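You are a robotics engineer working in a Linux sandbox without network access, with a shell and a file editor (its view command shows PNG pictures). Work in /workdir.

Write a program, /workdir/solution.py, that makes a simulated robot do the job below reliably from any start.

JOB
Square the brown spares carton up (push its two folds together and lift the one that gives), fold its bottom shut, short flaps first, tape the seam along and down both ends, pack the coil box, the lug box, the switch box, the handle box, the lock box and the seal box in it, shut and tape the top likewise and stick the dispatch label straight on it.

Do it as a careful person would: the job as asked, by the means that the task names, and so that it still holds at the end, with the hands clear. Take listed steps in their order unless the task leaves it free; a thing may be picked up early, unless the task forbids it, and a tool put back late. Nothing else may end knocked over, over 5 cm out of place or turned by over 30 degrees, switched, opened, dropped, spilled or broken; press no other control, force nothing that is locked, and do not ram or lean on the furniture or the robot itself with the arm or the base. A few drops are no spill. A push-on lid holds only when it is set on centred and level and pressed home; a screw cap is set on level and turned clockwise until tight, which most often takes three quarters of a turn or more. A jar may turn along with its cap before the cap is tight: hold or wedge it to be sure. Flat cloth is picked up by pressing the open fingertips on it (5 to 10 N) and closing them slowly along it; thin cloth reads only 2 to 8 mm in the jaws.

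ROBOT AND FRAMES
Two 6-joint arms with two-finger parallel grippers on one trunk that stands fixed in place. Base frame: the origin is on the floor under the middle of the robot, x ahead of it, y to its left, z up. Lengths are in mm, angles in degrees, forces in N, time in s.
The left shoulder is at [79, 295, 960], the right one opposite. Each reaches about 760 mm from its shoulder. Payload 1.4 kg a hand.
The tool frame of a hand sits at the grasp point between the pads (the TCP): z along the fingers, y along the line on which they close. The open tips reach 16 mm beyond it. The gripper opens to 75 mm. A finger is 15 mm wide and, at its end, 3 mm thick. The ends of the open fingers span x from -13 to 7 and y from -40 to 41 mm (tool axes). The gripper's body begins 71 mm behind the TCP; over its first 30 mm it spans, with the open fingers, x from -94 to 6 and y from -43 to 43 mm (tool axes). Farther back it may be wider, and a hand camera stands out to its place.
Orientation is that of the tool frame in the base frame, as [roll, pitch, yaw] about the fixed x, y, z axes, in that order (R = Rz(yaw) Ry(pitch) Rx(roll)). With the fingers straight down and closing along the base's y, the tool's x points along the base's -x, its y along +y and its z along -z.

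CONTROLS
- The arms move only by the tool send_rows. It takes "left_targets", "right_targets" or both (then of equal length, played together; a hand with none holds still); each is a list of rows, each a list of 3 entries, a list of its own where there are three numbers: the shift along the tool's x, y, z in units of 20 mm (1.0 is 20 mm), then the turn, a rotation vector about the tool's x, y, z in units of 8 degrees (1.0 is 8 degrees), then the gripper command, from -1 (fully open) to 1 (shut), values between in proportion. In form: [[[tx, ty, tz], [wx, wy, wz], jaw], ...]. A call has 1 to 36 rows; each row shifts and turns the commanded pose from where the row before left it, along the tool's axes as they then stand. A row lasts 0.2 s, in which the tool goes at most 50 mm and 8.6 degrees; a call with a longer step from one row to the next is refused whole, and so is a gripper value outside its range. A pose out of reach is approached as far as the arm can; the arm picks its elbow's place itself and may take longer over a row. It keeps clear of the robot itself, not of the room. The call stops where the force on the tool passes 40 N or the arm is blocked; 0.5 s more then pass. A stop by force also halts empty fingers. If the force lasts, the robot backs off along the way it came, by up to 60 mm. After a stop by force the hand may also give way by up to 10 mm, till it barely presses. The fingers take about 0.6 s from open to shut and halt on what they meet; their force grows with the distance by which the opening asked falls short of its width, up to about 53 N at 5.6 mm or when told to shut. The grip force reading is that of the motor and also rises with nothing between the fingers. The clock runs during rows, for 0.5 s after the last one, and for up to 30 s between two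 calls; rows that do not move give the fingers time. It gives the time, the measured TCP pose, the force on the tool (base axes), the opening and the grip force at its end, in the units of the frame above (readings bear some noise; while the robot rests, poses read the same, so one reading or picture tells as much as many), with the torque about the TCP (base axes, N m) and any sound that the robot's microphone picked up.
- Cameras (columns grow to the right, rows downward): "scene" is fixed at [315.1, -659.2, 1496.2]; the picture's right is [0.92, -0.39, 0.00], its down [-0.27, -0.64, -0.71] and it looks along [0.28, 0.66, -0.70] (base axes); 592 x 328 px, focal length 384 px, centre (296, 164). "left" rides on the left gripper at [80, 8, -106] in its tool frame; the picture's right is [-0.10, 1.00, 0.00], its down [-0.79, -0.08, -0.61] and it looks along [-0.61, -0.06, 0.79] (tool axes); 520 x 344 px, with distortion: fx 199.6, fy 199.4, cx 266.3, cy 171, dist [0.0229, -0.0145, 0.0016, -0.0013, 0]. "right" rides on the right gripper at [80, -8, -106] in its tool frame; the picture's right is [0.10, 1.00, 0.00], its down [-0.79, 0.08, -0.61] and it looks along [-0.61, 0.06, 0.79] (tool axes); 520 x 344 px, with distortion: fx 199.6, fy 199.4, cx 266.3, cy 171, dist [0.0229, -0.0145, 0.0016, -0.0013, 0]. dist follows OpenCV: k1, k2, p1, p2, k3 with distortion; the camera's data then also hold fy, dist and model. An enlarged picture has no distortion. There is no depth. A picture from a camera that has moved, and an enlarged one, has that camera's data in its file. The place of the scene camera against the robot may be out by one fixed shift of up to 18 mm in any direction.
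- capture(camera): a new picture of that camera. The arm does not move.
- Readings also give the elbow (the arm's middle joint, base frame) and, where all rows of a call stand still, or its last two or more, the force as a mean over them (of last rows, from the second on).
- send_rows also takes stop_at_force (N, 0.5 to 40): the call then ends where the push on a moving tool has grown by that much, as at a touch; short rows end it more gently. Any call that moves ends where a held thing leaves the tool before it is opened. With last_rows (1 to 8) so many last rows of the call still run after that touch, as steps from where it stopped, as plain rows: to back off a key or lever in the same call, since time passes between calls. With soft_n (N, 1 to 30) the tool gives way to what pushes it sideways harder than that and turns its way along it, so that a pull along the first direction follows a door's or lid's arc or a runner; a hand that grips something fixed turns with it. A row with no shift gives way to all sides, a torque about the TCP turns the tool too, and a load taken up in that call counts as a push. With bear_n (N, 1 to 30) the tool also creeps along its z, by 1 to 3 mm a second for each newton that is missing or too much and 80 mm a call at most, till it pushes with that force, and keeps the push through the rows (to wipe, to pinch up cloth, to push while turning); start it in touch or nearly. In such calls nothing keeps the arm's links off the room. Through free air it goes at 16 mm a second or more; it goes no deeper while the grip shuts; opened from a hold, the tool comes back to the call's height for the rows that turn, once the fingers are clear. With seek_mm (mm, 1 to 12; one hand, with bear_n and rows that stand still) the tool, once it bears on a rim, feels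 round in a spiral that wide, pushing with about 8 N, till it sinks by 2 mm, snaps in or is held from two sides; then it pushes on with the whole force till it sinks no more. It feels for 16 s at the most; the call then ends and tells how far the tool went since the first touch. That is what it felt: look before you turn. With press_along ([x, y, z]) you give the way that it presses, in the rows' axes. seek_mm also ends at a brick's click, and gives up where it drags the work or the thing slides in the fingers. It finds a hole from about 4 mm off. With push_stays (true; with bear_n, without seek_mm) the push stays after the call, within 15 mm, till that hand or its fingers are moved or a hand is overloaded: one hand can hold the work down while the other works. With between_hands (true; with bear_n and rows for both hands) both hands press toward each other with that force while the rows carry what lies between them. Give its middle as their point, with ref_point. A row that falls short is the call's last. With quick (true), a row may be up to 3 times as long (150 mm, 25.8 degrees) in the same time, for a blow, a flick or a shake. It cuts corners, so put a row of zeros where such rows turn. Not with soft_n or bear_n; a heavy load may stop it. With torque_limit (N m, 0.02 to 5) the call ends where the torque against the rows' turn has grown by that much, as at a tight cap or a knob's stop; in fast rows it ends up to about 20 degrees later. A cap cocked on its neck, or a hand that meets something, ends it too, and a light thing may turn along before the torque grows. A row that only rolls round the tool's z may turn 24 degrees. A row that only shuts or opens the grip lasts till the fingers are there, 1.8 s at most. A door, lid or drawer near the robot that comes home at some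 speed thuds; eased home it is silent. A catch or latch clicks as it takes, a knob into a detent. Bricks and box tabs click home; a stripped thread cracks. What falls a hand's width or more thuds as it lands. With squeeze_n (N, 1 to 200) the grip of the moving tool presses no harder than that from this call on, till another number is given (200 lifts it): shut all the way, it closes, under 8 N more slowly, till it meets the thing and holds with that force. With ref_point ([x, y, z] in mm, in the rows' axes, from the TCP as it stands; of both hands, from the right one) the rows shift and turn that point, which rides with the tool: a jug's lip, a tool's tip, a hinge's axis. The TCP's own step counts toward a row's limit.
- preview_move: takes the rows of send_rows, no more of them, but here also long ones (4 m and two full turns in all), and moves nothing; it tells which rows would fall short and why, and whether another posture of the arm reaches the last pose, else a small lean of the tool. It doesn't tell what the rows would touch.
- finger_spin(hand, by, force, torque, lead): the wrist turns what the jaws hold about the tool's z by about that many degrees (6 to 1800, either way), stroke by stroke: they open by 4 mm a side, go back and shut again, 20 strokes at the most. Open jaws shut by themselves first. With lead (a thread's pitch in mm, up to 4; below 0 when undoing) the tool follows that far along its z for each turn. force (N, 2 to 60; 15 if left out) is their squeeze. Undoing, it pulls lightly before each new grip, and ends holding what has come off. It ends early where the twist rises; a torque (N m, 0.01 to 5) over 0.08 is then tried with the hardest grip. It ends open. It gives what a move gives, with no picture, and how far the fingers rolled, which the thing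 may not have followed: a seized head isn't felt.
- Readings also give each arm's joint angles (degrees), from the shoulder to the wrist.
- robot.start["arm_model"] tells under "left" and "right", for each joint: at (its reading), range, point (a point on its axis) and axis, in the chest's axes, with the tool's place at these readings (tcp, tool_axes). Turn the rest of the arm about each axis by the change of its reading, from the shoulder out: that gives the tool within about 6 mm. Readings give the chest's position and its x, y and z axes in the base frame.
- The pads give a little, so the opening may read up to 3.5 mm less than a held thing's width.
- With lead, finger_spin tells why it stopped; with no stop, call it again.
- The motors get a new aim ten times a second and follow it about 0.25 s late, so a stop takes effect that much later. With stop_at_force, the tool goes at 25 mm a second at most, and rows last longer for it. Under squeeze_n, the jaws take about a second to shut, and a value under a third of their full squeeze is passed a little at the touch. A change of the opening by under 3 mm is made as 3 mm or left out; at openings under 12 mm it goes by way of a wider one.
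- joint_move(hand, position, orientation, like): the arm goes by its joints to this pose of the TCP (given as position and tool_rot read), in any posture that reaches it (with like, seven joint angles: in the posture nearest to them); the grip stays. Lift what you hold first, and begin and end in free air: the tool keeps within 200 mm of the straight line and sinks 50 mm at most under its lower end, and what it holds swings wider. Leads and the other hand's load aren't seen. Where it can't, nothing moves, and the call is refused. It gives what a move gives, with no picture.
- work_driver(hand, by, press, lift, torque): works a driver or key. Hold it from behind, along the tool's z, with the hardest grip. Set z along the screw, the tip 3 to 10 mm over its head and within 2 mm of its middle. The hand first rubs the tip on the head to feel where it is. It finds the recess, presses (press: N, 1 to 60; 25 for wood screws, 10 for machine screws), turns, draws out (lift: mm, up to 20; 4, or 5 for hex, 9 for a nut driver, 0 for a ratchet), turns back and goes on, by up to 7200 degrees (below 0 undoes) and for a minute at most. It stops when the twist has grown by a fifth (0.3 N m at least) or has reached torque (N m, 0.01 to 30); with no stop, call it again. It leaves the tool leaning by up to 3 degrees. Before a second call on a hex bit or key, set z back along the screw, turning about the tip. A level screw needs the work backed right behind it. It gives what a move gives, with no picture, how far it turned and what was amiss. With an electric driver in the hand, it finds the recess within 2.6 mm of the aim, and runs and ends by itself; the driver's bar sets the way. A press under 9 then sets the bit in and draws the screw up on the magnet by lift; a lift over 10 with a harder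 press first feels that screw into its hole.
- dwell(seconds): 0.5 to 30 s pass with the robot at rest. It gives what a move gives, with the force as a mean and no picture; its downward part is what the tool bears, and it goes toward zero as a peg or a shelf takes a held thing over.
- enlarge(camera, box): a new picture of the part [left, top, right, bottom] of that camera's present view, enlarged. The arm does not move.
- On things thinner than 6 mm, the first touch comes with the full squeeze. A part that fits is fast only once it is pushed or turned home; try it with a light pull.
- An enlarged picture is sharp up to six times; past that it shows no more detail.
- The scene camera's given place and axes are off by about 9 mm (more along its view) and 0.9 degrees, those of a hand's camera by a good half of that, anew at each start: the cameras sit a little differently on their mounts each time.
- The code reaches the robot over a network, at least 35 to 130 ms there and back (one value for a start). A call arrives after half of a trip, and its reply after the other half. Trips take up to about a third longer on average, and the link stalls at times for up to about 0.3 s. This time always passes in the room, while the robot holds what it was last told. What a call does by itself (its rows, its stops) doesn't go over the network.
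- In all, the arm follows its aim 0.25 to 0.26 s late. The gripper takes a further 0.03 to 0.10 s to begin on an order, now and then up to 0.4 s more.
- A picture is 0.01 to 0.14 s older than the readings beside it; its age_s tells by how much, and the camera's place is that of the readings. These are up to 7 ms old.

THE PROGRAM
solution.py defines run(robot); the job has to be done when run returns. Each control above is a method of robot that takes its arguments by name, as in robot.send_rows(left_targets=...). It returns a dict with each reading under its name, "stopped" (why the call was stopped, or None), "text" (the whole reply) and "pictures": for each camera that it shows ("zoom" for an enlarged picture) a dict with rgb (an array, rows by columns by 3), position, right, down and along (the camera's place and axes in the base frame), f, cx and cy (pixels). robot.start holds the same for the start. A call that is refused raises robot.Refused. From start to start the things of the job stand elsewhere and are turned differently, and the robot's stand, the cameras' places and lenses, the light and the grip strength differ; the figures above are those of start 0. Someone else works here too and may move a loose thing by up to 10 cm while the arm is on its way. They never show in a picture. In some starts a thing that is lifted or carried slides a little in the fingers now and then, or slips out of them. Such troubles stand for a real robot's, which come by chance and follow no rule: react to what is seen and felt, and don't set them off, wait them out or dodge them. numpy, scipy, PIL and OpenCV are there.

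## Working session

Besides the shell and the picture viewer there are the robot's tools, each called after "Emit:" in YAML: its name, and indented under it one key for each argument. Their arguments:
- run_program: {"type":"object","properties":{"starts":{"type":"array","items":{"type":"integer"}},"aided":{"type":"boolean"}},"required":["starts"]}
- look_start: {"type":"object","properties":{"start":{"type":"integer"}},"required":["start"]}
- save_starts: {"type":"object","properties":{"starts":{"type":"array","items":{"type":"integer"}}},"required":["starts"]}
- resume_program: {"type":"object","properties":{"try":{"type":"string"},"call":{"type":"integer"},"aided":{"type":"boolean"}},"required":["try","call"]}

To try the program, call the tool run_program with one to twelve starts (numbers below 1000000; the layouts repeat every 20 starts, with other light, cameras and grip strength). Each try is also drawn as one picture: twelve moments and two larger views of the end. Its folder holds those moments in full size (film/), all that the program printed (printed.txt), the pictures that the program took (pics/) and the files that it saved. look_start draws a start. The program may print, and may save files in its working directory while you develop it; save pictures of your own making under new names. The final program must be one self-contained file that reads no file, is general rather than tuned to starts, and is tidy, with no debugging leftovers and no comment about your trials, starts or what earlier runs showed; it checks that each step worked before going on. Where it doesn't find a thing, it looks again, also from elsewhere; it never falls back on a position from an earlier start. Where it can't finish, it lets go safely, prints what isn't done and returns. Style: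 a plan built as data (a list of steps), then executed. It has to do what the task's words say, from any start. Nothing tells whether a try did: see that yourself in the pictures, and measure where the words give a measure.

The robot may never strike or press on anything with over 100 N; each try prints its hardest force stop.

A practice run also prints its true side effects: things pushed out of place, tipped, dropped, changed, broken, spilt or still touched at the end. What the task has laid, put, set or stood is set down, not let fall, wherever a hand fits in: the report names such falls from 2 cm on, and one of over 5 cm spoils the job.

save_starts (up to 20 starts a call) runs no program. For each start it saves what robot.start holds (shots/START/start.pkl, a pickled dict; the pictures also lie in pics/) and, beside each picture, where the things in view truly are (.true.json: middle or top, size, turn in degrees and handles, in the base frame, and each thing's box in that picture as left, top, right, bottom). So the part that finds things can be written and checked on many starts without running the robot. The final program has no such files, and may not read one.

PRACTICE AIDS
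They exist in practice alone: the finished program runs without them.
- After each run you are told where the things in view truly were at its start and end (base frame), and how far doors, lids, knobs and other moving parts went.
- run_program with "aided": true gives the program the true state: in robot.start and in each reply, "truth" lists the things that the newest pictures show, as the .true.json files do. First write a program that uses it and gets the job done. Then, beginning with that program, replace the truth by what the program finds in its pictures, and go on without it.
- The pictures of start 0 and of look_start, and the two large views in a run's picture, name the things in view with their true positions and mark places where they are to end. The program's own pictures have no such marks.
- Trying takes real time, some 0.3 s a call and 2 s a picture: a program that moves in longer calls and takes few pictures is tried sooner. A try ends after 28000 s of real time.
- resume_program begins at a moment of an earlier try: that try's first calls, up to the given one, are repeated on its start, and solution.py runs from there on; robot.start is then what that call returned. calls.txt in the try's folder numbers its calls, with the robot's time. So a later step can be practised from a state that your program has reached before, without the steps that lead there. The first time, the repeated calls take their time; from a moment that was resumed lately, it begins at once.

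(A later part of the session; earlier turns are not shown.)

View /workdir/pics/all_a.png

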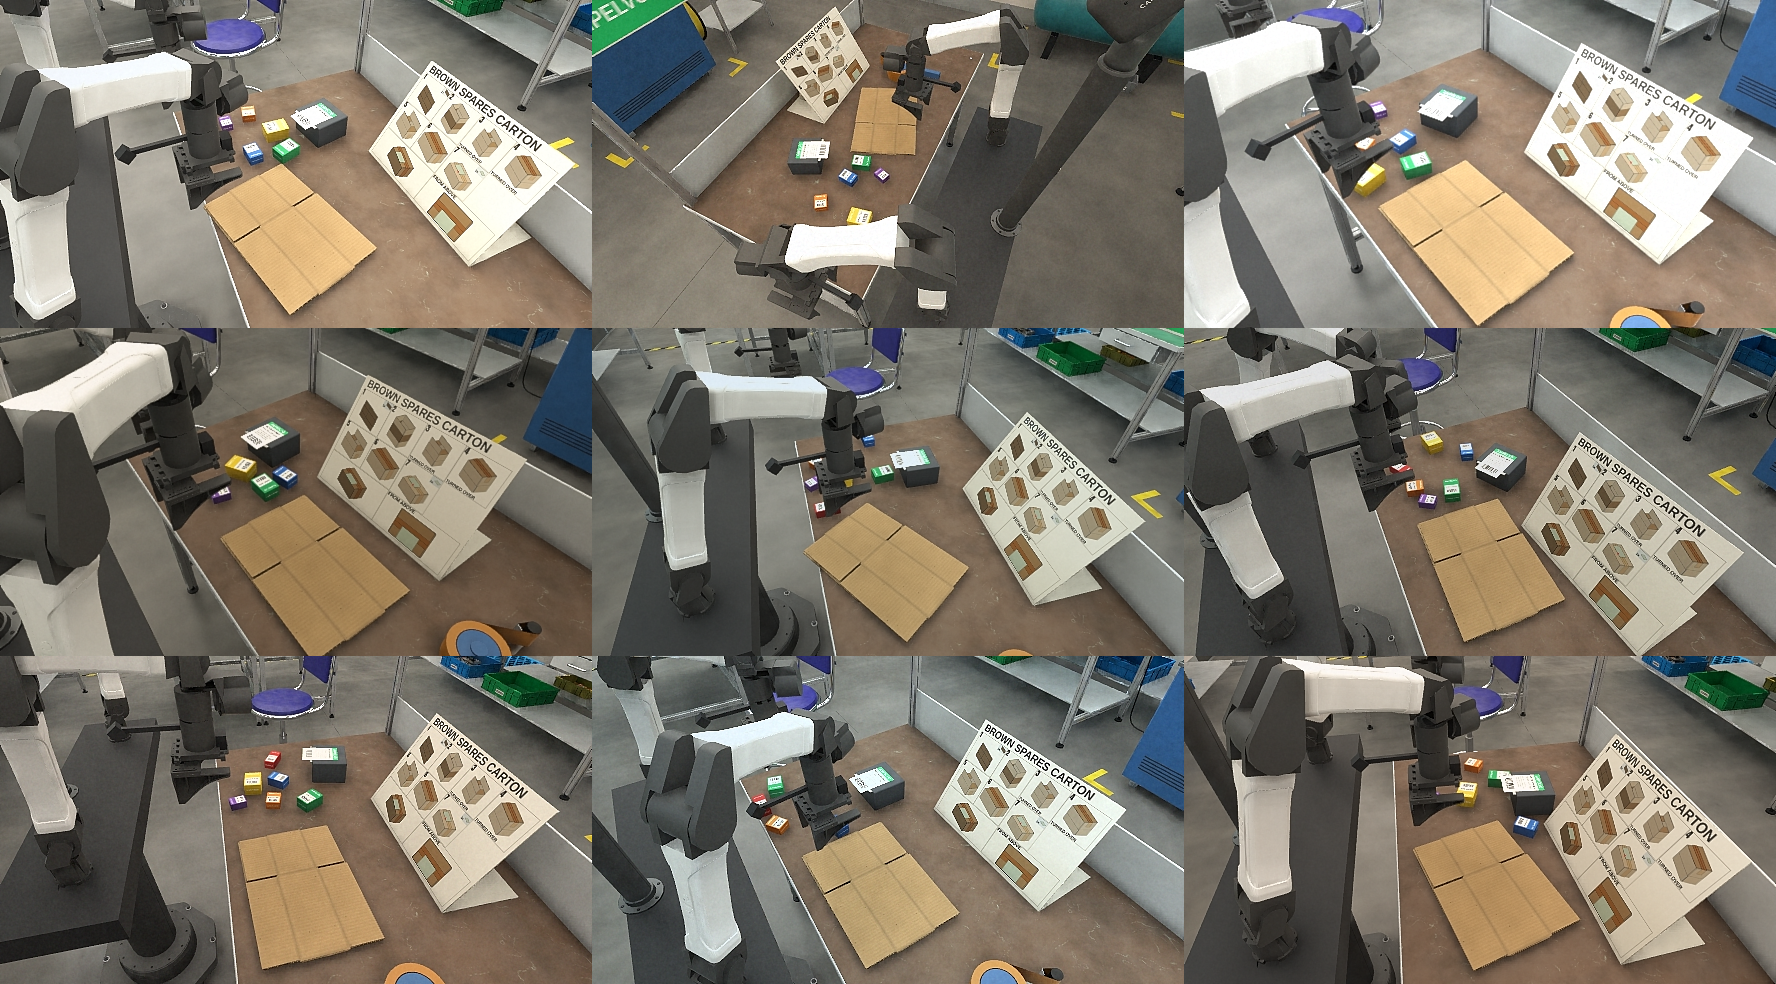

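View /workdir/pics/all_b.png

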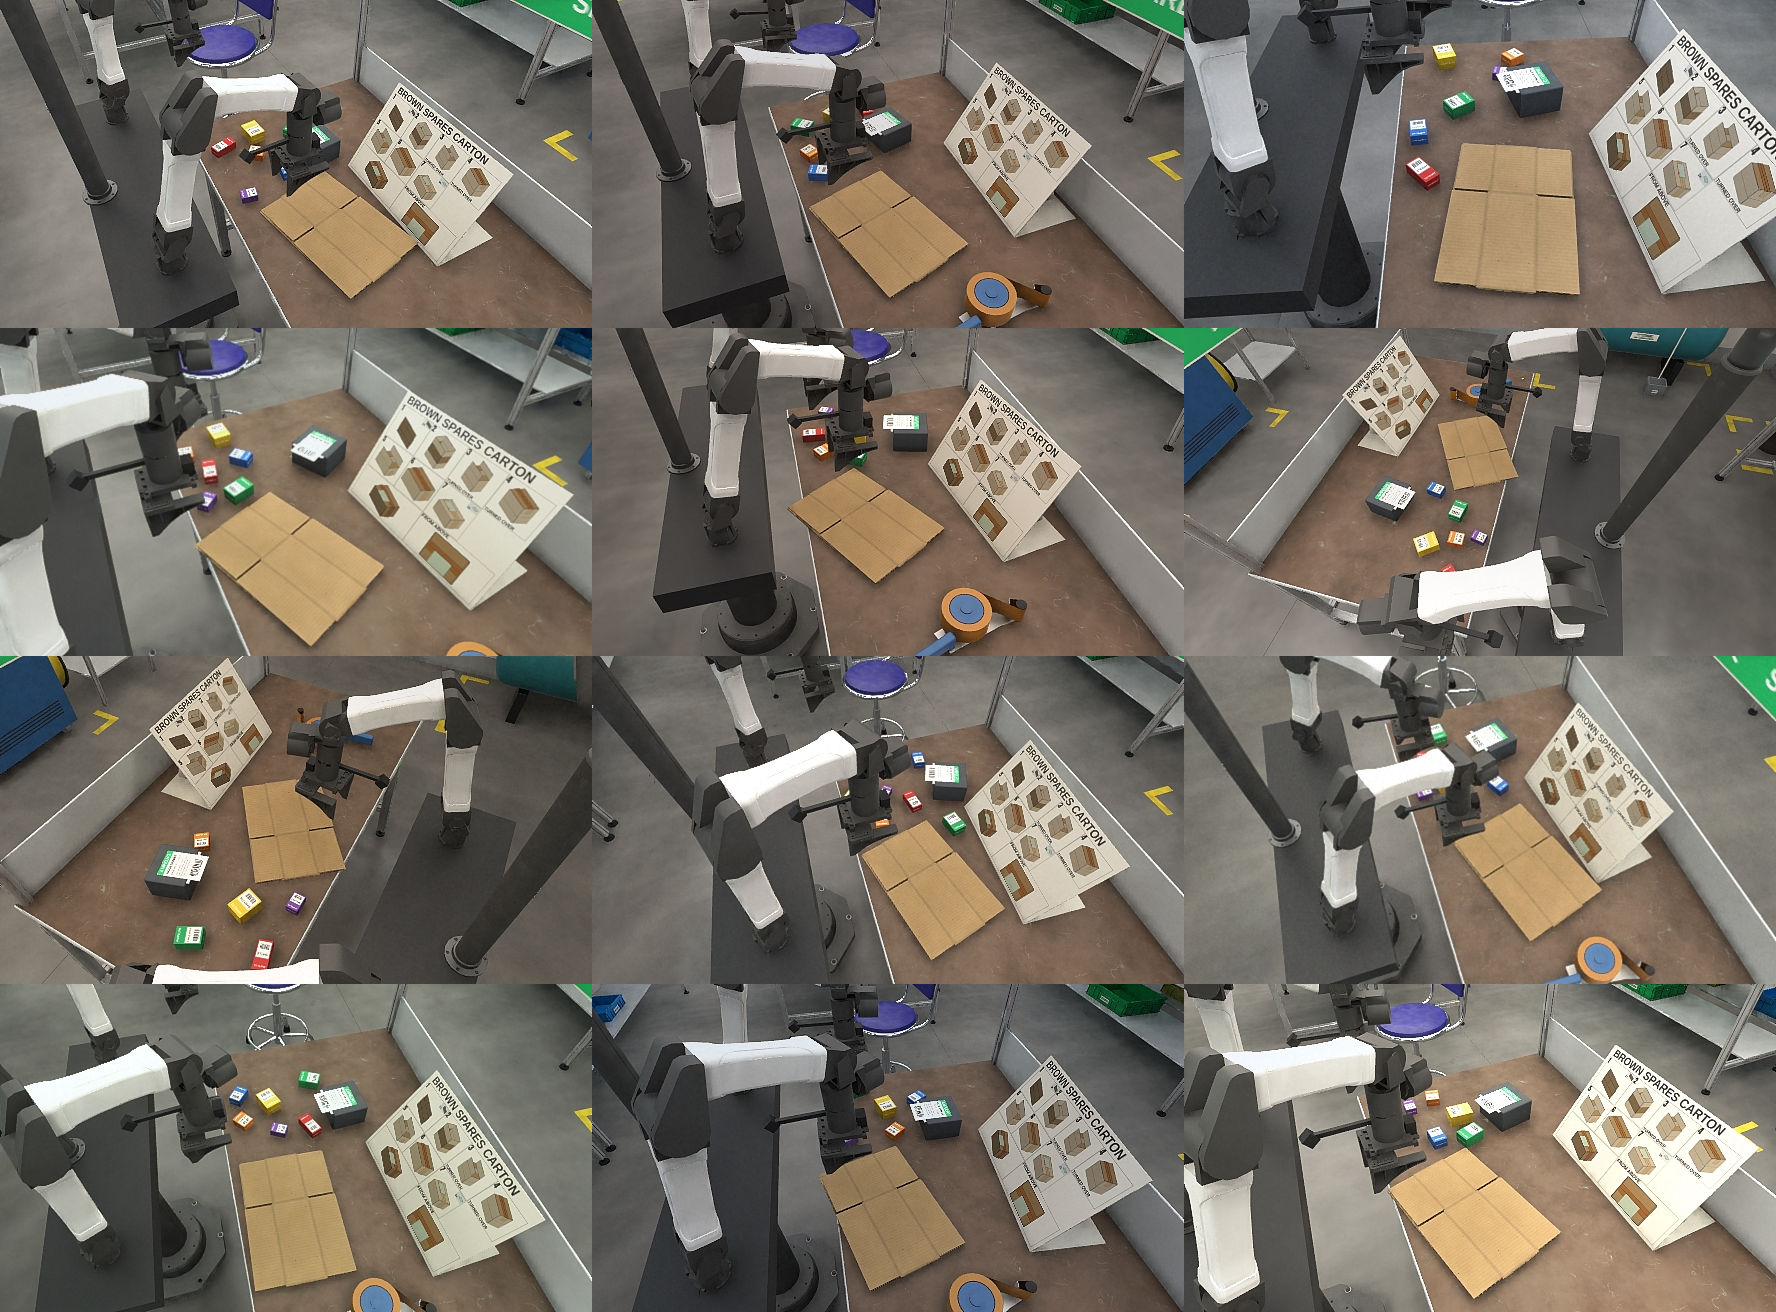

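```bash
cd /workdir; python3 - <<'E'
import json,pickle
allT=[]
for i in range(20):
    T={}
    for c in ['scene','left','right']:
        for t in json.load(open(f'shots/{i}/pics/000_{c}.true.json'))['things']:
            T[t['name']]=t
    allT.append(T)
names=sorted({n for T in allT for n in T})
print(names)
for n in names:
    if 'flap' in n or 'wall' in n or 'inside' in n or 'box' in n: continue
    print(n)
    for i,T in enumerate(allT):
        if n in T:
            t=dict(T[n]); t.pop('name'); t.pop('box',None); print('  ',i,list(t.values()))
for n in names:
    for i,T in enumerate(allT):
        if n in T and ('flap' in n or 'wall' in n or 'tape' in n):
            print(i,T[n]);break
import numpy as np
for n in names:
    if 'box' in n:
        c=np.array([T[n]['centre'] for T in allT if n in T]); print(n,c.min(0),c.max(0),{tuple(T[n]['size']) for T in allT if n in T})
for i in range(20):
    s=pickle.load(open(f'shots/{i}/start.pkl','rb'))
    print(i,s['left_position'],s['right_position'],s['chest position'],s['pictures']['scene']['position'],s['pictures']['scene']['f'],s['pictures']['left']['f'])
E
```

```text
['brown spares carton', 'brown spares carton back bottom flap', 'brown spares carton back top flap', 'brown spares carton back wall', 'brown spares carton front bottom flap', 'brown spares carton front top flap', 'brown spares carton inside', 'brown spares carton left bottom flap', 'brown spares carton left top flap', 'brown spares carton left wall', 'brown spares carton right bottom flap', 'brown spares carton right wall', 'coil box', 'dispatch label', 'handle box', 'label feeder', 'lock box', 'lug box', 'seal box', 'switch box']
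brown spares carton
   0 [[493.0, -65.0, 742.0], [220.0, 101.0, 4.0], -75.0, 0, [740.0, 743.0]]
   1 [[473.0, -253.0, 742.0], [220.0, 101.0, 4.0], -69.0, 0, [740.0, 743.0]]
   2 [[533.0, -142.0, 742.0], [220.0, 101.0, 4.0], -89.0, 0, [740.0, 743.0]]
   4 [[432.0, -178.0, 742.0], [220.0, 101.0, 4.0], -59.0, 0, [740.0, 743.0]]
   6 [[520.0, -268.0, 742.0], [220.0, 101.0, 4.0], -88.0, 0, [740.0, 743.0]]
   7 [[430.0, -90.0, 742.0], [220.0, 101.0, 4.0], -90.0, 0, [740.0, 743.0]]
   8 [[444.0, -76.0, 742.0], [220.0, 101.0, 4.0], -75.0, 0, [740.0, 743.0]]
   9 [[477.0, -241.0, 742.0], [220.0, 101.0, 4.0], -77.0, 0, [740.0, 743.0]]
   10 [[419.0, -220.0, 742.0], [220.0, 101.0, 4.0], -73.0, 0, [740.0, 743.0]]
   12 [[490.0, -46.0, 742.0], [220.0, 101.0, 4.0], -69.0, 0, [740.0, 743.0]]
   13 [[369.0, -158.0, 742.0], [220.0, 101.0, 4.0], -60.0, 0, [740.0, 743.0]]
   15 [[453.0, -165.0, 742.0], [220.0, 101.0, 4.0], -52.0, 0, [740.0, 743.0]]
   16 [[464.0, -155.0, 742.0], [220.0, 101.0, 4.0], -75.0, 0, [740.0, 743.0]]
   17 [[544.0, -173.0, 742.0], [220.0, 101.0, 4.0], -73.0, 0, [740.0, 743.0]]
   18 [[504.0, -191.0, 742.0], [220.0, 101.0, 4.0], -93.0, 0, [740.0, 743.0]]
   19 [[412.0, -77.0, 742.0], [220.0, 101.0, 4.0], -75.0, 0, [740.0, 743.0]]
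dispatch label
   0 [[725.0, 154.0, 815.0], [76.0, 114.0, 0.0], -79.0, 0, [814.0, 816.0]]
   1 [[644.0, -12.0, 815.0], [76.0, 114.0, 0.0], -64.0, 0, [814.0, 816.0]]
   2 [[691.0, 117.0, 815.0], [76.0, 114.0, 0.0], -68.0, 0, [814.0, 816.0]]
   3 [[644.0, 253.0, 815.0], [76.0, 114.0, 0.0], -85.0, 0, [814.0, 816.0]]
   4 [[654.0, 66.0, 815.0], [76.0, 114.0, 0.0], -95.0, 0, [814.0, 816.0]]
   5 [[680.0, 4.0, 815.0], [76.0, 114.0, 0.0], -60.0, 0, [814.0, 816.0]]
   6 [[695.0, 114.0, 815.0], [76.0, 114.0, 0.0], -105.0, 0, [814.0, 816.0]]
   7 [[590.0, 130.0, 815.0], [76.0, 114.0, 0.0], -90.0, 0, [814.0, 816.0]]
   8 [[620.0, 129.0, 815.0], [76.0, 114.0, 0.0], -96.0, 0, [814.0, 816.0]]
   9 [[563.0, -22.0, 815.0], [76.0, 114.0, 0.0], -85.0, 0, [814.0, 816.0]]
   10 [[556.0, 57.0, 815.0], [76.0, 114.0, 0.0], -76.0, 0, [814.0, 816.0]]
   11 [[566.0, 140.0, 815.0], [76.0, 114.0, 0.0], -77.0, 0, [814.0, 816.0]]
   12 [[728.0, 149.0, 815.0], [76.0, 114.0, 0.0], -63.0, 0, [814.0, 816.0]]
   13 [[604.0, 102.0, 815.0], [76.0, 114.0, 0.0], -106.0, 0, [814.0, 816.0]]
   14 [[651.0, -3.0, 815.0], [76.0, 114.0, 0.0], -99.0, 0, [814.0, 816.0]]
   15 [[654.0, 73.0, 815.0], [76.0, 114.0, 0.0], -72.0, 0, [814.0, 816.0]]
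   16 [[657.0, 107.0, 815.0], [76.0, 114.0, 0.0], -112.0, 0, [814.0, 816.0]]
   17 [[600.0, 205.0, 815.0], [76.0, 114.0, 0.0], -76.0, 0, [814.0, 816.0]]
   18 [[711.0, 37.0, 815.0], [76.0, 114.0, 0.0], -87.0, 0, [814.0, 816.0]]
   19 [[630.0, 122.0, 815.0], [76.0, 114.0, 0.0], -92.0, 0, [814.0, 816.0]]
label feeder
   3 [[670.0, 256.0, 777.0], [120.0, 118.0, 75.0], -85.0, 0, [740.0, 815.0]]
   5 [[702.0, 17.0, 777.0], [120.0, 118.0, 75.0], -60.0, 0, [740.0, 815.0]]
   11 [[591.0, 146.0, 777.0], [120.0, 118.0, 75.0], -77.0, 0, [740.0, 815.0]]
0 {'name': 'brown spares carton back bottom flap', 'centre': [445.0, -233.0, 751.0], 'handles': [[425.0, -275.0, 751.0]], 'moves': 'turns', 'axis': [0.25, -0.97, 0.0], 'pivot': [482.0, -223.0, 751.0], 'now': 0.0, 'shut_open': [90.0, 0.0], 'box': [136, 132, 263, 181]}
14 {'name': 'brown spares carton back top flap', 'centre': [571.0, -363.0, 751.0], 'handles': [[597.0, -348.0, 751.0]], 'moves': 'turns', 'axis': [-0.48, 0.88, 0.0], 'pivot': [538.0, -381.0, 751.0], 'now': 0.0, 'shut_open': [90.0, 0.0], 'box': [201, 157, 296, 209]}
0 {'name': 'brown spares carton back wall', 'centre': [531.0, -210.0, 751.0], 'moves': 'turns', 'axis': [-0.97, -0.25, 0.0], 'pivot': [559.0, -317.0, 749.0], 'now': 178.0, 'shut_open': [90.0, 0.0], 'box': [153, 169, 272, 214]}
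0 {'name': 'brown spares carton front bottom flap', 'centre': [407.0, -88.0, 742.0], 'handles': [[370.0, -61.0, 742.0]], 'moves': 'turns', 'axis': [-0.25, 0.97, 0.0], 'pivot': [444.0, -78.0, 742.0], 'now': 0.0, 'shut_open': [90.0, 0.0], 'box': [221, 120, 347, 168]}
0 {'name': 'brown spares carton front top flap', 'centre': [579.0, -43.0, 742.0], 'handles': [[608.0, -35.0, 742.0]], 'moves': 'turns', 'axis': [0.25, -0.97, 0.0], 'pivot': [542.0, -53.0, 742.0], 'now': 0.0, 'shut_open': [90.0, 0.0], 'box': [270, 208, 275, 229]}
0 {'name': 'brown spares carton left bottom flap', 'centre': [402.0, -53.0, 748.0], 'handles': [[379.0, -83.0, 749.0]], 'moves': 'turns', 'axis': [0.25, -0.97, 0.03], 'pivot': [439.0, -43.0, 748.0], 'now': 0.0, 'shut_open': [90.0, 0.0], 'box': [261, 123, 348, 172]}
0 {'name': 'brown spares carton left top flap', 'centre': [567.0, -10.0, 748.0], 'handles': [[595.0, -2.0, 748.0]], 'moves': 'turns', 'axis': [-0.25, 0.97, -0.03], 'pivot': [530.0, -20.0, 748.0], 'now': 0.0, 'shut_open': [90.0, 0.0], 'box': [272, 203, 320, 231]}
0 {'name': 'brown spares carton left wall', 'centre': [484.0, -31.0, 748.0], 'moves': 'turns', 'axis': [-0.97, -0.25, 0.0], 'pivot': [503.0, -104.0, 749.0], 'now': 2.0, 'shut_open': [90.0, 0.0], 'box': [265, 162, 347, 208]}
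2 {'name': 'brown spares carton right bottom flap', 'centre': [450.0, -328.0, 744.0], 'handles': [[420.0, -304.0, 744.0]], 'moves': 'turns', 'axis': [-0.01, 1.0, -0.03], 'pivot': [488.0, -327.0, 744.0], 'now': -0.0, 'shut_open': [90.0, 0.0]}
2 {'name': 'brown spares carton right wall', 'centre': [535.0, -327.0, 744.0], 'moves': 'turns', 'axis': [-1.0, -0.01, 0.0], 'pivot': [534.0, -252.0, 743.0], 'now': 2.0, 'shut_open': [90.0, 0.0]}
coil box [353.  47. 759.] [620. 384. 759.] {(52.0, 70.0, 38.0)}
handle box [ 275. -107.  754.] [622. 379. 754.] {(36.0, 74.0, 28.0)}
lock box [288. -45. 753.] [692. 338. 753.] {(42.0, 50.0, 26.0)}
lug box [335. -70. 757.] [670. 352. 757.] {(46.0, 66.0, 34.0)}
seal box [327. -99. 752.] [580. 319. 752.] {(34.0, 48.0, 24.0)}
switch box [307. -96. 755.] [646. 300. 755.] {(40.0, 58.0, 30.0)}
0 [329.3, 218.9, 954.5] [314.2, -112.4, 955.8] [-0.0, 0.1, 960.1] [ 315.1 -659.2 1496.2] 384.2 199.6
1 [297.2, 405.7, 952.8] [314.7, -237.1, 955.2] [-0.1, 0.1, 959.9] [  98.4  479.3 1679.6] 307.7 199.6
2 [329.6, 519.4, 955.3] [306.3, -133.2, 979.7] [0.2, -0.1, 960.0] [ 160.  -702.9 1522.6] 450.6 199.6
3 [320.3, 231.1, 954.5] [266.5, -58.2, 1006.3] [0.2, -0.1, 960.1] [ 176.  -552.4 1454.6] 384.4 199.6
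4 [278.5, 440.6, 953.6] [349.4, -184.1, 955.1] [0.1, 0.2, 959.9] [ 310.9 -732.8 1487.1] 328.6 199.6
5 [324.6, 74.8, 955.8] [288.0, -168.4, 1006.0] [0.1, 0.0, 960.1] [ 294.6 -764.8 1530.2] 365.3 199.6
6 [292.0, 413.9, 993.2] [304.0, -252.7, 1007.2] [0.2, 0.1, 959.8] [ 396.1 -858.9 1401.7] 346.2 199.6
7 [297.1, 152.4, 1005.3] [313.2, -113.7, 955.2] [0.1, 0.0, 960.0] [ 192.9 -640.1 1520.7] 367.8 199.6
8 [335.3, 207.8, 955.0] [320.2, -95.5, 955.0] [0.2, 0.1, 960.2] [ 334.9 -687.2 1418.5] 364.8 199.6
9 [294.9, 406.8, 953.7] [355.2, -267.4, 955.7] [0.1, -0.0, 960.1] [  47.5 -960.5 1737.9] 450.6 199.6
10 [286.1, 423.2, 953.4] [309.4, -247.7, 955.6] [0.1, 0.1, 960.1] [  158.2 -1034.1  1651.3] 450.6 199.6
11 [308.3, 126.3, 1000.7] [259.6, -85.3, 998.2] [0.1, 0.0, 960.0] [ 409.9 -761.9 1440.1] 448.0 199.6
12 [350.2, 181.0, 954.7] [266.2, -58.7, 955.0] [-0.1, 0.1, 960.0] [ 266.5 -622.7 1506.7] 401.6 199.6
13 [322.2, 91.0, 954.9] [345.3, -190.9, 955.2] [0.0, -0.0, 960.0] [  262.7 -1066.2  1630.7] 450.6 199.6
14 [299.8, 395.1, 955.3] [342.6, -323.0, 955.0] [-0.0, -0.1, 959.9] [ 227.6  500.9 1683.7] 298.8 199.6
15 [278.8, 439.6, 1002.6] [339.5, -194.6, 955.0] [0.0, -0.0, 960.0] [ 109.1  471.2 1712.5] 420.1 199.6
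16 [277.3, 444.9, 953.9] [277.0, -185.9, 1024.0] [0.1, 0.0, 959.9] [ 273.  -584.4 1589.3] 315.8 199.6
17 [312.1, 112.8, 954.5] [350.6, -179.8, 954.9] [0.0, 0.1, 959.9] [ 246.3 -777.5 1899. ] 450.6 199.6
18 [280.0, 438.2, 953.6] [296.0, -154.4, 997.0] [-0.1, -0.1, 959.9] [ 409.  -639.3 1650.8] 359.7 199.6
19 [354.7, 229.4, 954.7] [308.4, -124.7, 955.0] [-0.0, -0.2, 960.2] [ 340.9 -618.9 1485.3] 329.9 199.6
```

Emit:
look_start:
  start: 13

```text
t: 0.0
left_position: [322.2, 91.0, 954.9]
left_tool_rot: [179.9, 0.1, 180.0]
left_ft_force: [-0.6, 0.2, 0.3]
left_torque: [-0.02, 0.03, 0.03]
left_finger_gap: 75.1
left_finger_force: 0.1
left_joint angles: [34.4, 21.9, 0.0, 84.0, 74.0, 90.2, 34.4]
left_elbow: [158.0, 233.0, 1204.9]
right_position: [345.3, -190.9, 955.2]
right_tool_rot: [179.7, 0.1, -180.0]
right_ft_force: [-0.7, 1.0, 0.1]
right_torque: [-0.01, 0.0, -0.02]
right_finger_gap: 75.1
right_finger_force: 0.0
right_joint angles: [18.2, 16.4, 0.0, 91.4, 72.0, 89.7, 18.2]
right_elbow: [149.9, -270.9, 1213.1]
chest position: [0.0, -0.0, 960.0]
chest axes: [[1.0, -0.0002, 0.0], [0.0002, 1.0, 0.0], [0.0, 0.0, 1.0]]
pictures: runs/002_start13/pics/000_scene.png, runs/002_start13/pics/000_right.png, runs/002_start13/pics/000_left.png
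```

```bash
mkdir -p /workdir/dev; cd /workdir; cat > dev/lib0.py <<'E'
import numpy as np, cv2, json, pickle, time
from scipy.spatial.transform import Rotation as Rot
def R_of(rpy): return Rot.from_euler('xyz',rpy,degrees=True).as_matrix()
def pose(r,h): return np.array(r[h+'_position'],float),R_of(r[h+'_tool_rot'])
def rows_to(p,R,p1,R1,jaw,step=40,astep=8):
    rv=Rot.from_matrix(R.T@R1).as_rotvec(degrees=True)
    n=int(max(1,np.ceil(np.linalg.norm(p1-p)/step),np.ceil(np.linalg.norm(rv)/astep)))
    rows=[];Rc=R.copy()
    for i in range(n):
        rows.append([list(Rc.T@((p1-p)/n)/20),list(rv/n/8),jaw])
        Rc=Rc@Rot.from_rotvec(rv/n,degrees=True).as_matrix()
    return rows
def down(yaw=0,pitch=0):
    return Rot.from_euler('z',yaw,degrees=True).as_matrix()@Rot.from_euler('y',-pitch,degrees=True).as_matrix()@np.diag([-1.,1,-1])
E
cat > dev/e1.py <<'E'
def run(robot):
    r=robot.start
    print(dir(robot))
    def go(h,p,R,jaw=-1):
        nonlocal r
        r=robot.send_rows(**{h+'_targets':rows_to(*pose(r,h),np.array(p,float),R,jaw)})
        print(h,p,r[h+'_position'],r[h+'_tool_rot'],r['stopped'],list(r['pictures']))
    go('right',[330,-480,1000],down(0,-20))
    print(r['text']); print(r.keys())
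    r=robot.capture(camera='right')
    r=robot.capture(camera='scene')
    for t in r.get('truth',[]): print(t)
    robot.enlarge(camera='scene',box=[330,50,500,240])
    robot.enlarge(camera='scene',box=[310,240,450,328])
    z=robot.enlarge(camera='scene',box=[270,75,350,135])
    print(z['text'],{k:v for k,v in z['pictures']['zoom'].items() if k!='rgb'},z['pictures']['zoom']['rgb'].shape)
    go('right',[480,-250,950],down(0,20))
    r=robot.capture(camera='right')
    robot.enlarge(camera='right',box=[130,40,400,280])
    go('left',[520,100,900],down(0,-10))
    r=robot.capture(camera='left')
    robot.enlarge(camera='left',box=[130,40,400,280])
    for i in range(3):
        r=robot.send_rows(left_targets=[[[0,0,0],[0,0,0],-1]]);print(r['left_position'],r['t'])
    print(robot.preview_move(left_targets=[[[-30,0,0],[0,0,0],-1]]))
E
cat dev/lib0.py dev/e1.py > solution.py
```

```text
(no output)
```

Emit:
run_program:
  starts: [13]
  aided: true

```text
start 13: the program crashed; ended at 2 s after 6 calls; force stops 0; side effects: none; picture: runs/003_start13/film.png
truly, at the start (base frame, mm): brown spares carton middle [369.0, -158.0, 742.0], turned -60.0 degrees; coil box middle [457.0, 143.0, 759.0], turned -106.0 degrees; brown spares carton inside top [331.0, -180.0, 818.0], turned -60.0 degrees; lug box middle [435.0, 38.0, 757.0], turned 57.0 degrees; switch box middle [475.0, 289.0, 755.0], turned 173.0 degrees; handle box middle [325.0, 190.0, 754.0], turned -96.0 degrees; lock box middle [343.0, 90.0, 753.0], turned -64.0 degrees; seal box middle [387.0, 319.0, 752.0], turned -119.0 degrees; dispatch label middle [604.0, 102.0, 815.0], turned -106.0 degrees; brown spares carton left wall middle [352.0, -128.0, 748.0], turned to 2.0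 degrees (shut 90.0, open 0.0); brown spares carton left bottom flap middle [278.0, -170.0, 748.0], turned to 0.0 degrees (shut 90.0, open 0.0); brown spares carton front bottom flap middle [292.0, -202.0, 742.0], turned to 0.0 degrees (shut 90.0, open 0.0); brown spares carton back wall middle [444.0, -288.0, 751.0], turned to 178.0 degrees (shut 90.0, open 0.0); brown spares carton back bottom flap middle [367.0, -332.0, 751.0], turned to 0.0 degrees (shut 90.0, open 0.0); brown spares carton left top flap middle [425.0, -85.0, 748.0], turned to 0.0 degrees (shut 90.0, open 0.0); brown spares carton front top flap middle [446.0, -114.0, 742.0], turned to 0.0 degrees (shut 90.0, open 0.0)
truly, at the end (base frame, mm): brown spares carton middle [369.0, -158.0, 742.0], turned -60.0 degrees; coil box middle [457.0, 143.0, 759.0], turned -106.0 degrees; brown spares carton inside top [331.0, -180.0, 818.0], turned -60.0 degrees; lug box middle [435.0, 38.0, 757.0], turned 57.0 degrees; switch box middle [475.0, 289.0, 755.0], turned 173.0 degrees; handle box middle [325.0, 190.0, 754.0], turned -96.0 degrees; lock box middle [343.0, 90.0, 753.0], turned -64.0 degrees; seal box middle [387.0, 319.0, 752.0], turned -119.0 degrees; dispatch label middle [604.0, 102.0, 815.0], turned -106.0 degrees; brown spares carton back bottom flap middle [367.0, -332.0, 751.0], turned to 0.0 degrees (shut 90.0, open 0.0); brown spares carton back wall middle [444.0, -288.0, 751.0], turned to 178.0 degrees (shut 90.0, open 0.0); brown spares carton front bottom flap middle [292.0, -202.0, 742.0], turned to 0.0 degrees (shut 90.0, open 0.0); brown spares carton left top flap middle [425.0, -85.0, 748.0], turned to 0.0 degrees (shut 90.0, open 0.0); brown spares carton left wall middle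 [352.0, -128.0, 748.0], turned to 2.0 degrees (shut 90.0, open 0.0); brown spares carton left bottom flap middle [278.0, -170.0, 748.0], turned to 0.0 degrees (shut 90.0, open 0.0); brown spares carton back top flap middle [521.0, -244.0, 751.0], turned to 0.0 degrees (shut 90.0, open 0.0)
truly, parts that move: brown spares carton left wall turns from 90 (shut) to 0 (open) degrees: 2 at the start, 2 to 2 on the way, 2 at the end; brown spares carton left bottom flap turns from 90 (shut) to 0 (open) degrees: 0 at the start, 0 to 0 on the way, 0 at the end; brown spares carton front bottom flap turns from 90 (shut) to 0 (open) degrees: 0 at the start, 0 to 0 on the way, 0 at the end; brown spares carton back wall turns from 90 (shut) to 0 (open) degrees: 178 at the start, 178 to 178 on the way, 178 at the end; brown spares carton back bottom flap turns from 90 (shut) to 0 (open) degrees: 0 at the start, 0 to 0 on the way, 0 at the end; brown spares carton left top flap turns from 90 (shut) to 0 (open) degrees: 0 at the start, 0 to 0 on the way, 0 at the end; brown spares carton front top flap turns from 90 (shut) to 0 (open) degrees: 0 at the start, 0 to 0 on the way, 0 at the end; brown spares carton back top flap turns from 90 (shut) to 0 (open) degrees: 0 at the start, 0 to 0 on the way, 0 at the end
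1.0]], 'moves': 'turns', 'axis': [0.5, -0.87, 0.0], 'pivot': [400.0, -313.0, 751.0], 'now': 0.0, 'shut_open': [90.0, 0.0]}
{'name': 'brown spares carton back wall', 'centre': [444.0, -288.0, 751.0], 'moves': 'turns', 'axis': [-0.87, -0.5, 0.0], 'pivot': [498.0, -384.0, 749.0], 'now': 178.0, 'shut_open': [90.0, 0.0]}
{'name': 'brown spares carton front bottom flap', 'centre': [292.0, -202.0, 742.0], 'handles': [[249.0, -186.0, 742.0]], 'moves': 'turns', 'axis': [-0.5, 0.87, 0.0], 'pivot': [325.0, -183.0, 742.0], 'now': 0.0, 'shut_open': [90.0, 0.0]}
{'name': 'brown spares carton left top flap', 'centre': [425.0, -85.0, 748.0], 'handles': [[451.0, -71.0, 748.0]], 'moves': 'turns', 'axis': [-0.5, 0.87, -0.03], 'pivot': [392.0, -104.0, 748.0], 'now': 0.0, 'shut_open': [90.0, 0.0]}
{'name': 'brown spares carton left wall', 'centre': [352.0, -128.0, 748.0], 'moves': 'turns', 'axis': [-0.87, -0.5, 0.0], 'pivot': [389.0, -193.0, 749.0], 'now': 2.0, 'shut_open': [90.0, 0.0]}
{'name': 'brown spares carton left bottom flap', 'centre': [278.0, -170.0, 748.0], 'handles': [[264.0, -205.0, 749.0]], 'moves': 'turns', 'axis': [0.5, -0.87, 0.03], 'pivot': [311.0, -151.0, 748.0], 'now': 0.0, 'shut_open': [90.0, 0.0]}
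{'name': 'brown spares carton back top flap', 'centre': [521.0, -244.0, 751.0], 'handles': [[547.0, -229.0, 751.0]], 'moves': 'turns', 'axis': [-0.5, 0.87, 0.0], 'pivot': [488.0, -263.0, 751.0], 'now': 0.0, 'shut_open': [90.0, 0.0]}
5.47 times; it has an f, cx and cy of its own {'position': array([  262.7, -1066.2,  1630.7]), 'right': array([ 0.9661, -0.258 ,  0.    ]), 'down': array([-0.1749, -0.6549, -0.7352]), 'along': array([ 0.1897,  0.7103, -0.6778]), 'f': 2463.2, 'cx': 219.5, 'cy': 486.5, 'age_s': 0.096} (328, 592, 3)
Traceback (most recent call last):
  File "solution.py", line 31, in run
    go('right',[480,-250,950],down(0,20))
    ~~^^^^^^^^^^^^^^^^^^^^^^^^^^^^^^^^^^^
  File "solution.py", line 20, in go
    r=robot.send_rows(**{h+'_targets':rows_to(*pose(r,h),np.array(p,float),R,jaw)})
                                               ~~~~^^^^^
  File "solution.py", line 4, in pose
    def pose(r,h): return np.array(r[h+'_position'],float),R_of(r[h+'_tool_rot'])
                                   ~^^^^^^^^^^^^^^^
KeyError: 'right_position'
```

```bash
cd /workdir; ls -R runs/003_start13; head -c 3500 runs/003_start13/printed.txt; cat runs/003_start13/calls.txt
```

```text
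runs/003_start13:
calls.txt
film
film.png
pics
printed.txt
solution.py

runs/003_start13/film:
00_0s.png
01_0s.png
02_0s.png
03_2s.png
04_2s.png
05_2s.png
06_2s.png
07_2s.png
08_2s.png
09_2s.png
10_2s.png
11_2s.png

runs/003_start13/pics:
000_left.json
000_left.png
000_right.json
000_right.png
000_scene.json
000_scene.png
002_right.json
002_right.png
003_scene.json
003_scene.png
004_zoom.json
004_zoom.png
005_zoom.json
005_zoom.png
006_zoom.json
006_zoom.png
['Refused', '__class__', '__copy__', '__deepcopy__', '__delattr__', '__dict__', '__dir__', '__doc__', '__eq__', '__firstlineno__', '__format__', '__ge__', '__getattr__', '__getattribute__', '__getstate__', '__gt__', '__hash__', '__init__', '__init_subclass__', '__le__', '__lt__', '__module__', '__ne__', '__new__', '__reduce__', '__reduce_ex__', '__repr__', '__setattr__', '__sizeof__', '__static_attributes__', '__str__', '__subclasshook__', '__weakref__', '_answer', '_n', 'start']
right [330, -480, 1000] [336.1, -358.0, 978.5] [179.7, -11.0, 179.9] None []
t: 1.6
left_position: [322.2, 91.1, 954.9]
left_tool_rot: [179.8, 0.1, 180.0]
left_ft_force: [-0.6, 0.3, -0.1]
left_torque: [-0.02, 0.02, -0.01]
left_finger_gap: 75.1
left_finger_force: 0.1
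left_joint angles: [34.4, 21.9, 0.0, 84.0, 74.0, 90.2, 34.4]
left_elbow: [158.0, 233.0, 1204.9]
right_position: [336.1, -358.0, 978.5]
right_tool_rot: [179.7, -11.0, 179.9]
right_ft_force: [-0.5, 0.7, 0.1]
right_torque: [0.0, -0.06, -0.01]
right_finger_gap: 75.1
right_finger_force: 0.0
right_joint angles: [-9.6, 21.7, 0.0, 81.9, 87.3, 91.5, -9.3]
right_elbow: [176.1, -320.1, 1205.1]
right hand out of reach, approached as far as the arm can: row 5 (row 5: joint 4 at its end (1 is at the shoulder); short by 13.0 mm and 1.0 degrees)
right joints allow a turn about the tool's z of: [130.0, -110.0]
chest position: [0.0, -0.0, 960.0]
chest axes: [[1.0, 0.0, 0.0], [0.0, 1.0, 0.0], [0.0, 0.0, 1.0]]
dict_keys(['stopped', 'text', 't', 'left_position', 'left_tool_rot', 'left_ft_force', 'left_torque', 'left_finger_gap', 'left_finger_force', 'left_joint angles', 'left_elbow', 'right_position', 'right_tool_rot', 'right_ft_force', 'right_torque', 'right_finger_gap', 'right_finger_force', 'right_joint angles', 'right_elbow', 'right hand out of reach, approached as far as the arm can', "right joints allow a turn about the tool's z of", 'chest position', 'chest axes', 'truth', 'pictures'])
{'name': 'brown spares carton', 'centre': [369.0, -158.0, 742.0], 'size': [220.0, 101.0, 4.0], 'yaw': -60.0, 'tilt': 0, 'foot_top_z': [740.0, 743.0]}
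{'name': 'coil box', 'centre': [457.0, 143.0, 759.0], 'size': [52.0, 70.0, 38.0], 'yaw': -106.0, 'tilt': 0, 'foot_top_z': [740.0, 778.0]}
{'name': 'brown spares carton inside', 'top': [331.0, -180.0, 818.0], 'size': [208.0, 138.0], 'yaw': -60.0}
{'name': 'lug box', 'centre': [435.0, 38.0, 757.0], 'size': [46.0, 66.0, 34.0], 'yaw': 57.0, 'tilt': 0, 'foot_top_z': [740.0, 774.0]}
{'name': 'switch box', 'centre': [475.0, 289.0, 755.0], 'size': [40.0, 58.0, 30.0], 'yaw': 173.0, 'tilt': 0, 'foot_top_z': [740.0, 770.0]}
{'name': 'handle box', 'centre': [325.0, 190.0, 754.0], 'size': [36.0, 74.0, 28.0], 'yaw': -96.0, 'tilt': 0, 'foot_top_z': [740.0, 768.0]}
{'name': 'lock box', 'centre': [343.0, 90.0, 753.0], 'size': [42.0, 50.0, 26.0], 'yaw': -64.0, 'tilt': 0, 'foot_top_z': [740.0, 766.0]}
{'name': 'seal box', 'centre': [387.0, 319.0, 752.0], 'size': [34.0, 48.0, 24.0], 'yaw': -119.0, 'tilt': 0, 'foot_top_z': [740.0, 764.0]}
{'name': 'dispatch label', 'centre': [604.0, 102.0, 815.0], 'size': [76.0, 114.0, 0.0], 'yaw': -106.0, 'tilt': 0, 'foot_top_z': [814.0, 816.0]}
{'name': 'brown spares carton back bottom flap', 'centre': [367.0, -332.0, 751.0], 'handles': [[358.0, -378.0, 751.0]], 'moves': 'turns', 'axis': [0.5, -0.87, 0.0], 'pivot': [400.0, -313.0, 751.0], 'now': 0.0, 'shut_open': [90.0, 0.0]}
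{'name': 'brown spares carton back wall', 'centre': [444.0, -288.0, 751.0], 'moves': 'turns', '1 1.6 s send_rows
2 1.7 s capture
3 1.8 s capture
4 1.9 s enlarge
5 2.0 s enlarge
6 2.1 s enlarge
```

```bash
cd /workdir; cat > dev/mont.py <<'E'
import sys,cv2,numpy as np,glob
# usage: mont.py out cols scale files...
out,cols,sc=sys.argv[1],int(sys.argv[2]),float(sys.argv[3])
ims=[]
for f in sys.argv[4:]:
    im=cv2.imread(f); im=cv2.resize(im,None,fx=sc,fy=sc,interpolation=cv2.INTER_CUBIC if sc>1 else cv2.INTER_AREA)
    lab=f.split('/')[-1][:-4]
    if 'runs/' in f: lab=f.split('runs/')[1].split('/')[0].replace('start','s')+' '+lab
    cv2.putText(im,lab,(3,14),0,.45,(0,0,0),3);cv2.putText(im,lab,(3,14),0,.45,(0,255,255),1); ims.append(im)
H=max(i.shape[0] for i in ims);W=max(i.shape[1] for i in ims)
rows=(len(ims)+cols-1)//cols
M=np.zeros((rows*H,cols*W,3),np.uint8)
for k,i in enumerate(ims): M[k//cols*H:k//cols*H+i.shape[0],k%cols*W:k%cols*W+i.shape[1]]=i
cv2.imwrite(out,M)
E
python3 dev/mont.py pics/m.png 2 1.6 runs/003_start13/pics/00{2,4,5,6}*.png
```

```text
(no output)
```

View /workdir/pics/m.png

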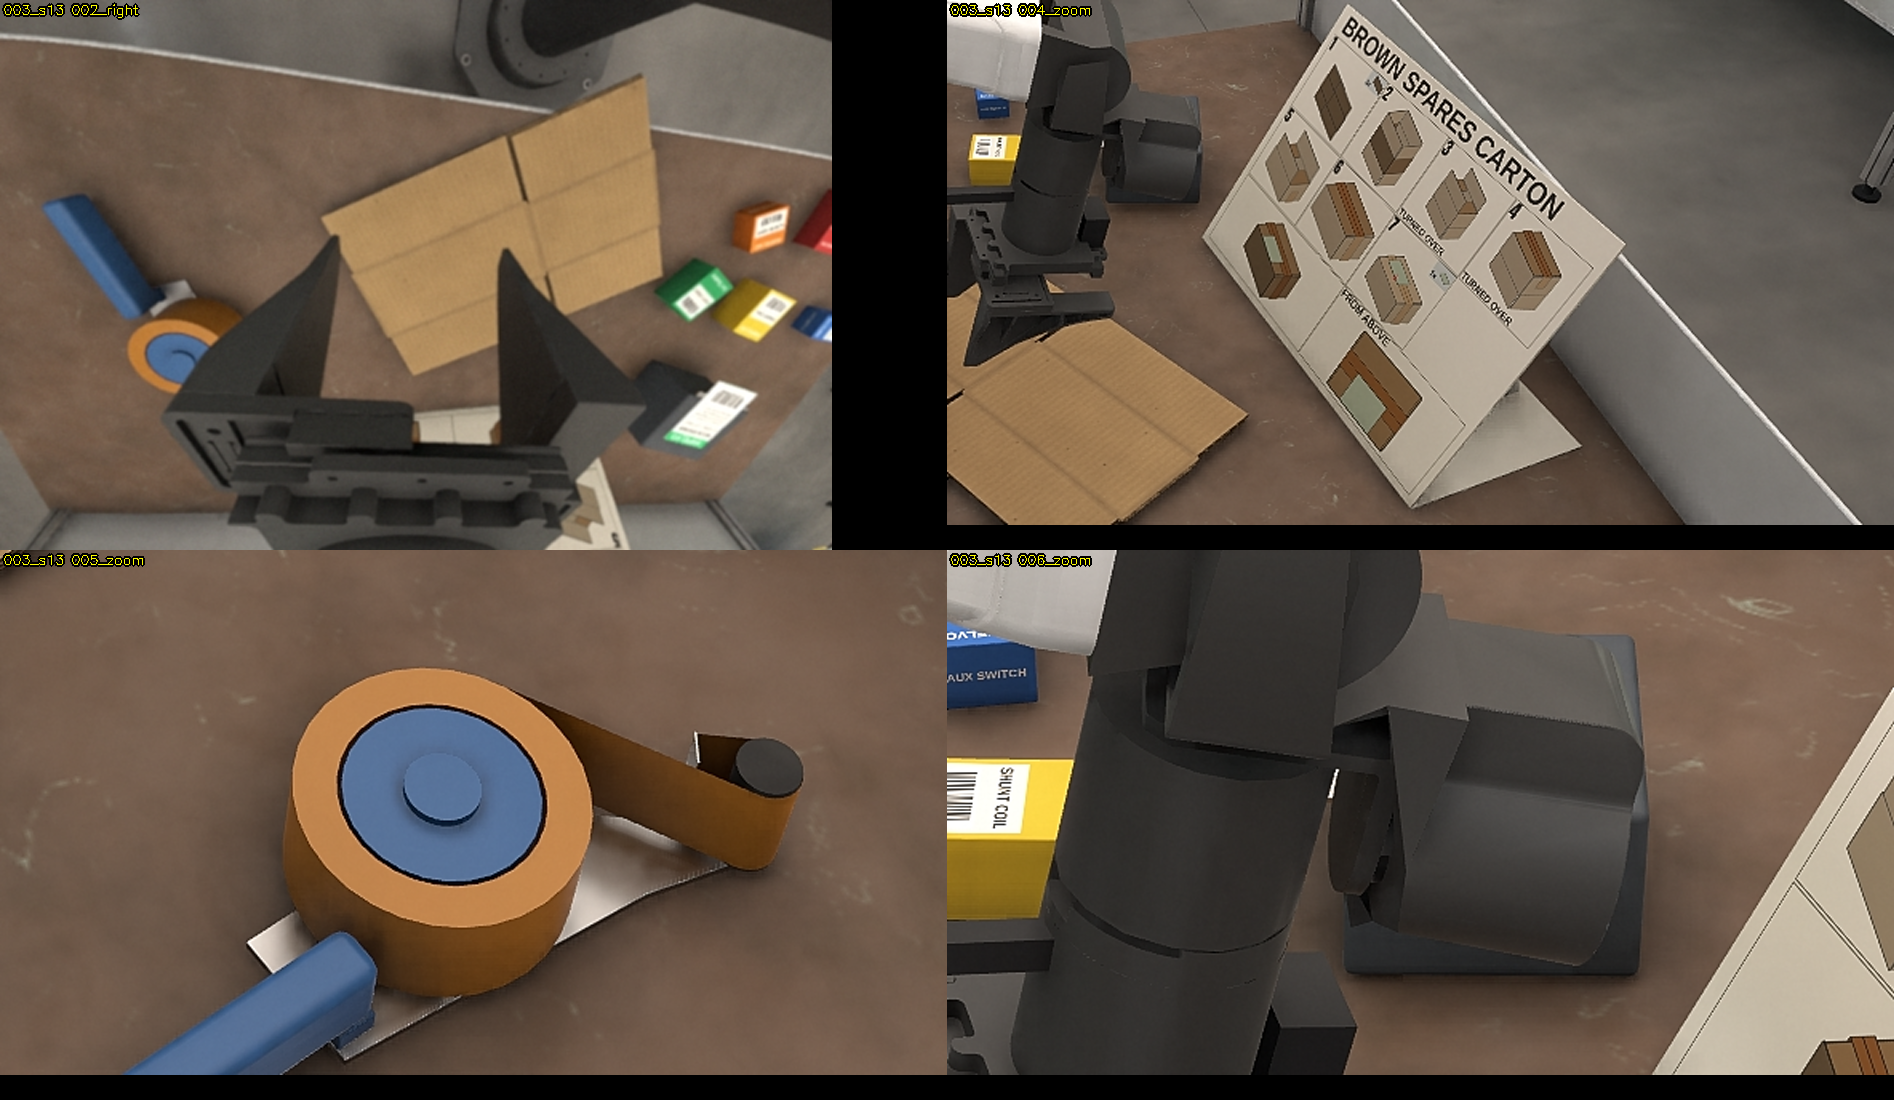

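```bash
cd /workdir; cat > dev/kin.py <<'E'
class Chain:
    def __init__(s,m,chest=(0,0,960)):
        k=[0,1,3,4,5,6]
        s.at=np.array(m['at'])[k]; s.lo,s.hi=np.array(m['range'])[k].T
        s.pt=np.array(m['point'])[k]+chest; s.ax=np.array(m['axis'])[k]; s.ax/=np.linalg.norm(s.ax,axis=1)[:,None]
        s.p=np.array(m['tcp'])+chest; s.R=Rot.from_matrix(np.array(m['tool_axes']).T).as_matrix()
        s.K=[np.array([[0,-a[2],a[1]],[a[2],0,-a[0]],[-a[1],a[0],0]]) for a in s.ax]; s.K2=[k@k for k in s.K]
    def fk(s,q):
        R=np.eye(3);t=np.zeros(3);P=[];A=[]
        for i,a in enumerate(np.radians(q-s.at)):
            P.append(R@s.pt[i]+t);A.append(R@s.ax[i])
            R=R@(np.eye(3)+np.sin(a)*s.K[i]+(1-np.cos(a))*s.K2[i]); t=P[-1]-R@s.pt[i]
        return R@s.p+t,R@s.R,np.array(P),np.array(A)
E
python3 - <<'E'
exec(open('/workdir/dev/lib0.py').read());exec(open('/workdir/dev/kin.py').read())
np.set_printoptions(precision=3,suppress=True,linewidth=150)
for i in (0,1,5):
  s=pickle.load(open(f'/workdir/shots/{i}/start.pkl','rb'))
  for h in ('left','right'):
    c=Chain(s['arm_model'][h]); p,R,P,A=c.fk(np.array([0,0,90,0,90,0.]))
    print(h,p,R.ravel()); 
    if i==0: print(np.hstack([P,A]))
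E
```

```text
left [ 565.307  300.058 1239.928] [ 0. -0.  1.  0.  1.  0. -1.  0.  0.]
[[  60.     300.     919.1      0.       0.      -1.   ]
 [  79.962  299.971  960.      -0.       1.       0.   ]
 [  80.003  299.965 1224.035   -0.       1.      -0.   ]
 [ 325.066  299.979 1283.962   -0.       1.      -0.   ]
 [ 399.066  300.014 1323.449    0.      -0.       1.   ]
 [ 434.366  299.981 1283.911   -1.      -0.      -0.   ]]
right [ 565.353 -299.972 1239.953] [ 0. -0.  1.  0.  1.  0. -1.  0.  0.]
[[  60.    -300.     919.1      0.       0.       1.   ]
 [  79.949 -299.991  960.      -0.       1.       0.   ]
 [  80.022 -299.997 1223.996   -0.       1.      -0.   ]
 [ 324.999 -299.953 1284.038   -0.       1.      -0.   ]
 [ 399.016 -300.007 1323.471    0.      -0.      -1.   ]
 [ 434.306 -300.03  1284.028    1.       0.      -0.   ]]
left [ 565.208  300.001 1240.028] [ 0.  0.  1.  0.  1. -0. -1.  0.  0.]
right [ 565.307 -299.98  1240.074] [-0.  0.  1.  0.  1. -0. -1.  0. -0.]
left [ 565.362  299.953 1239.857] [-0.  0.  1. -0.  1. -0. -1. -0. -0.]
right [ 565.371 -300.039 1239.984] [ 0.  0.  1. -0.  1. -0. -1. -0.  0.]
```

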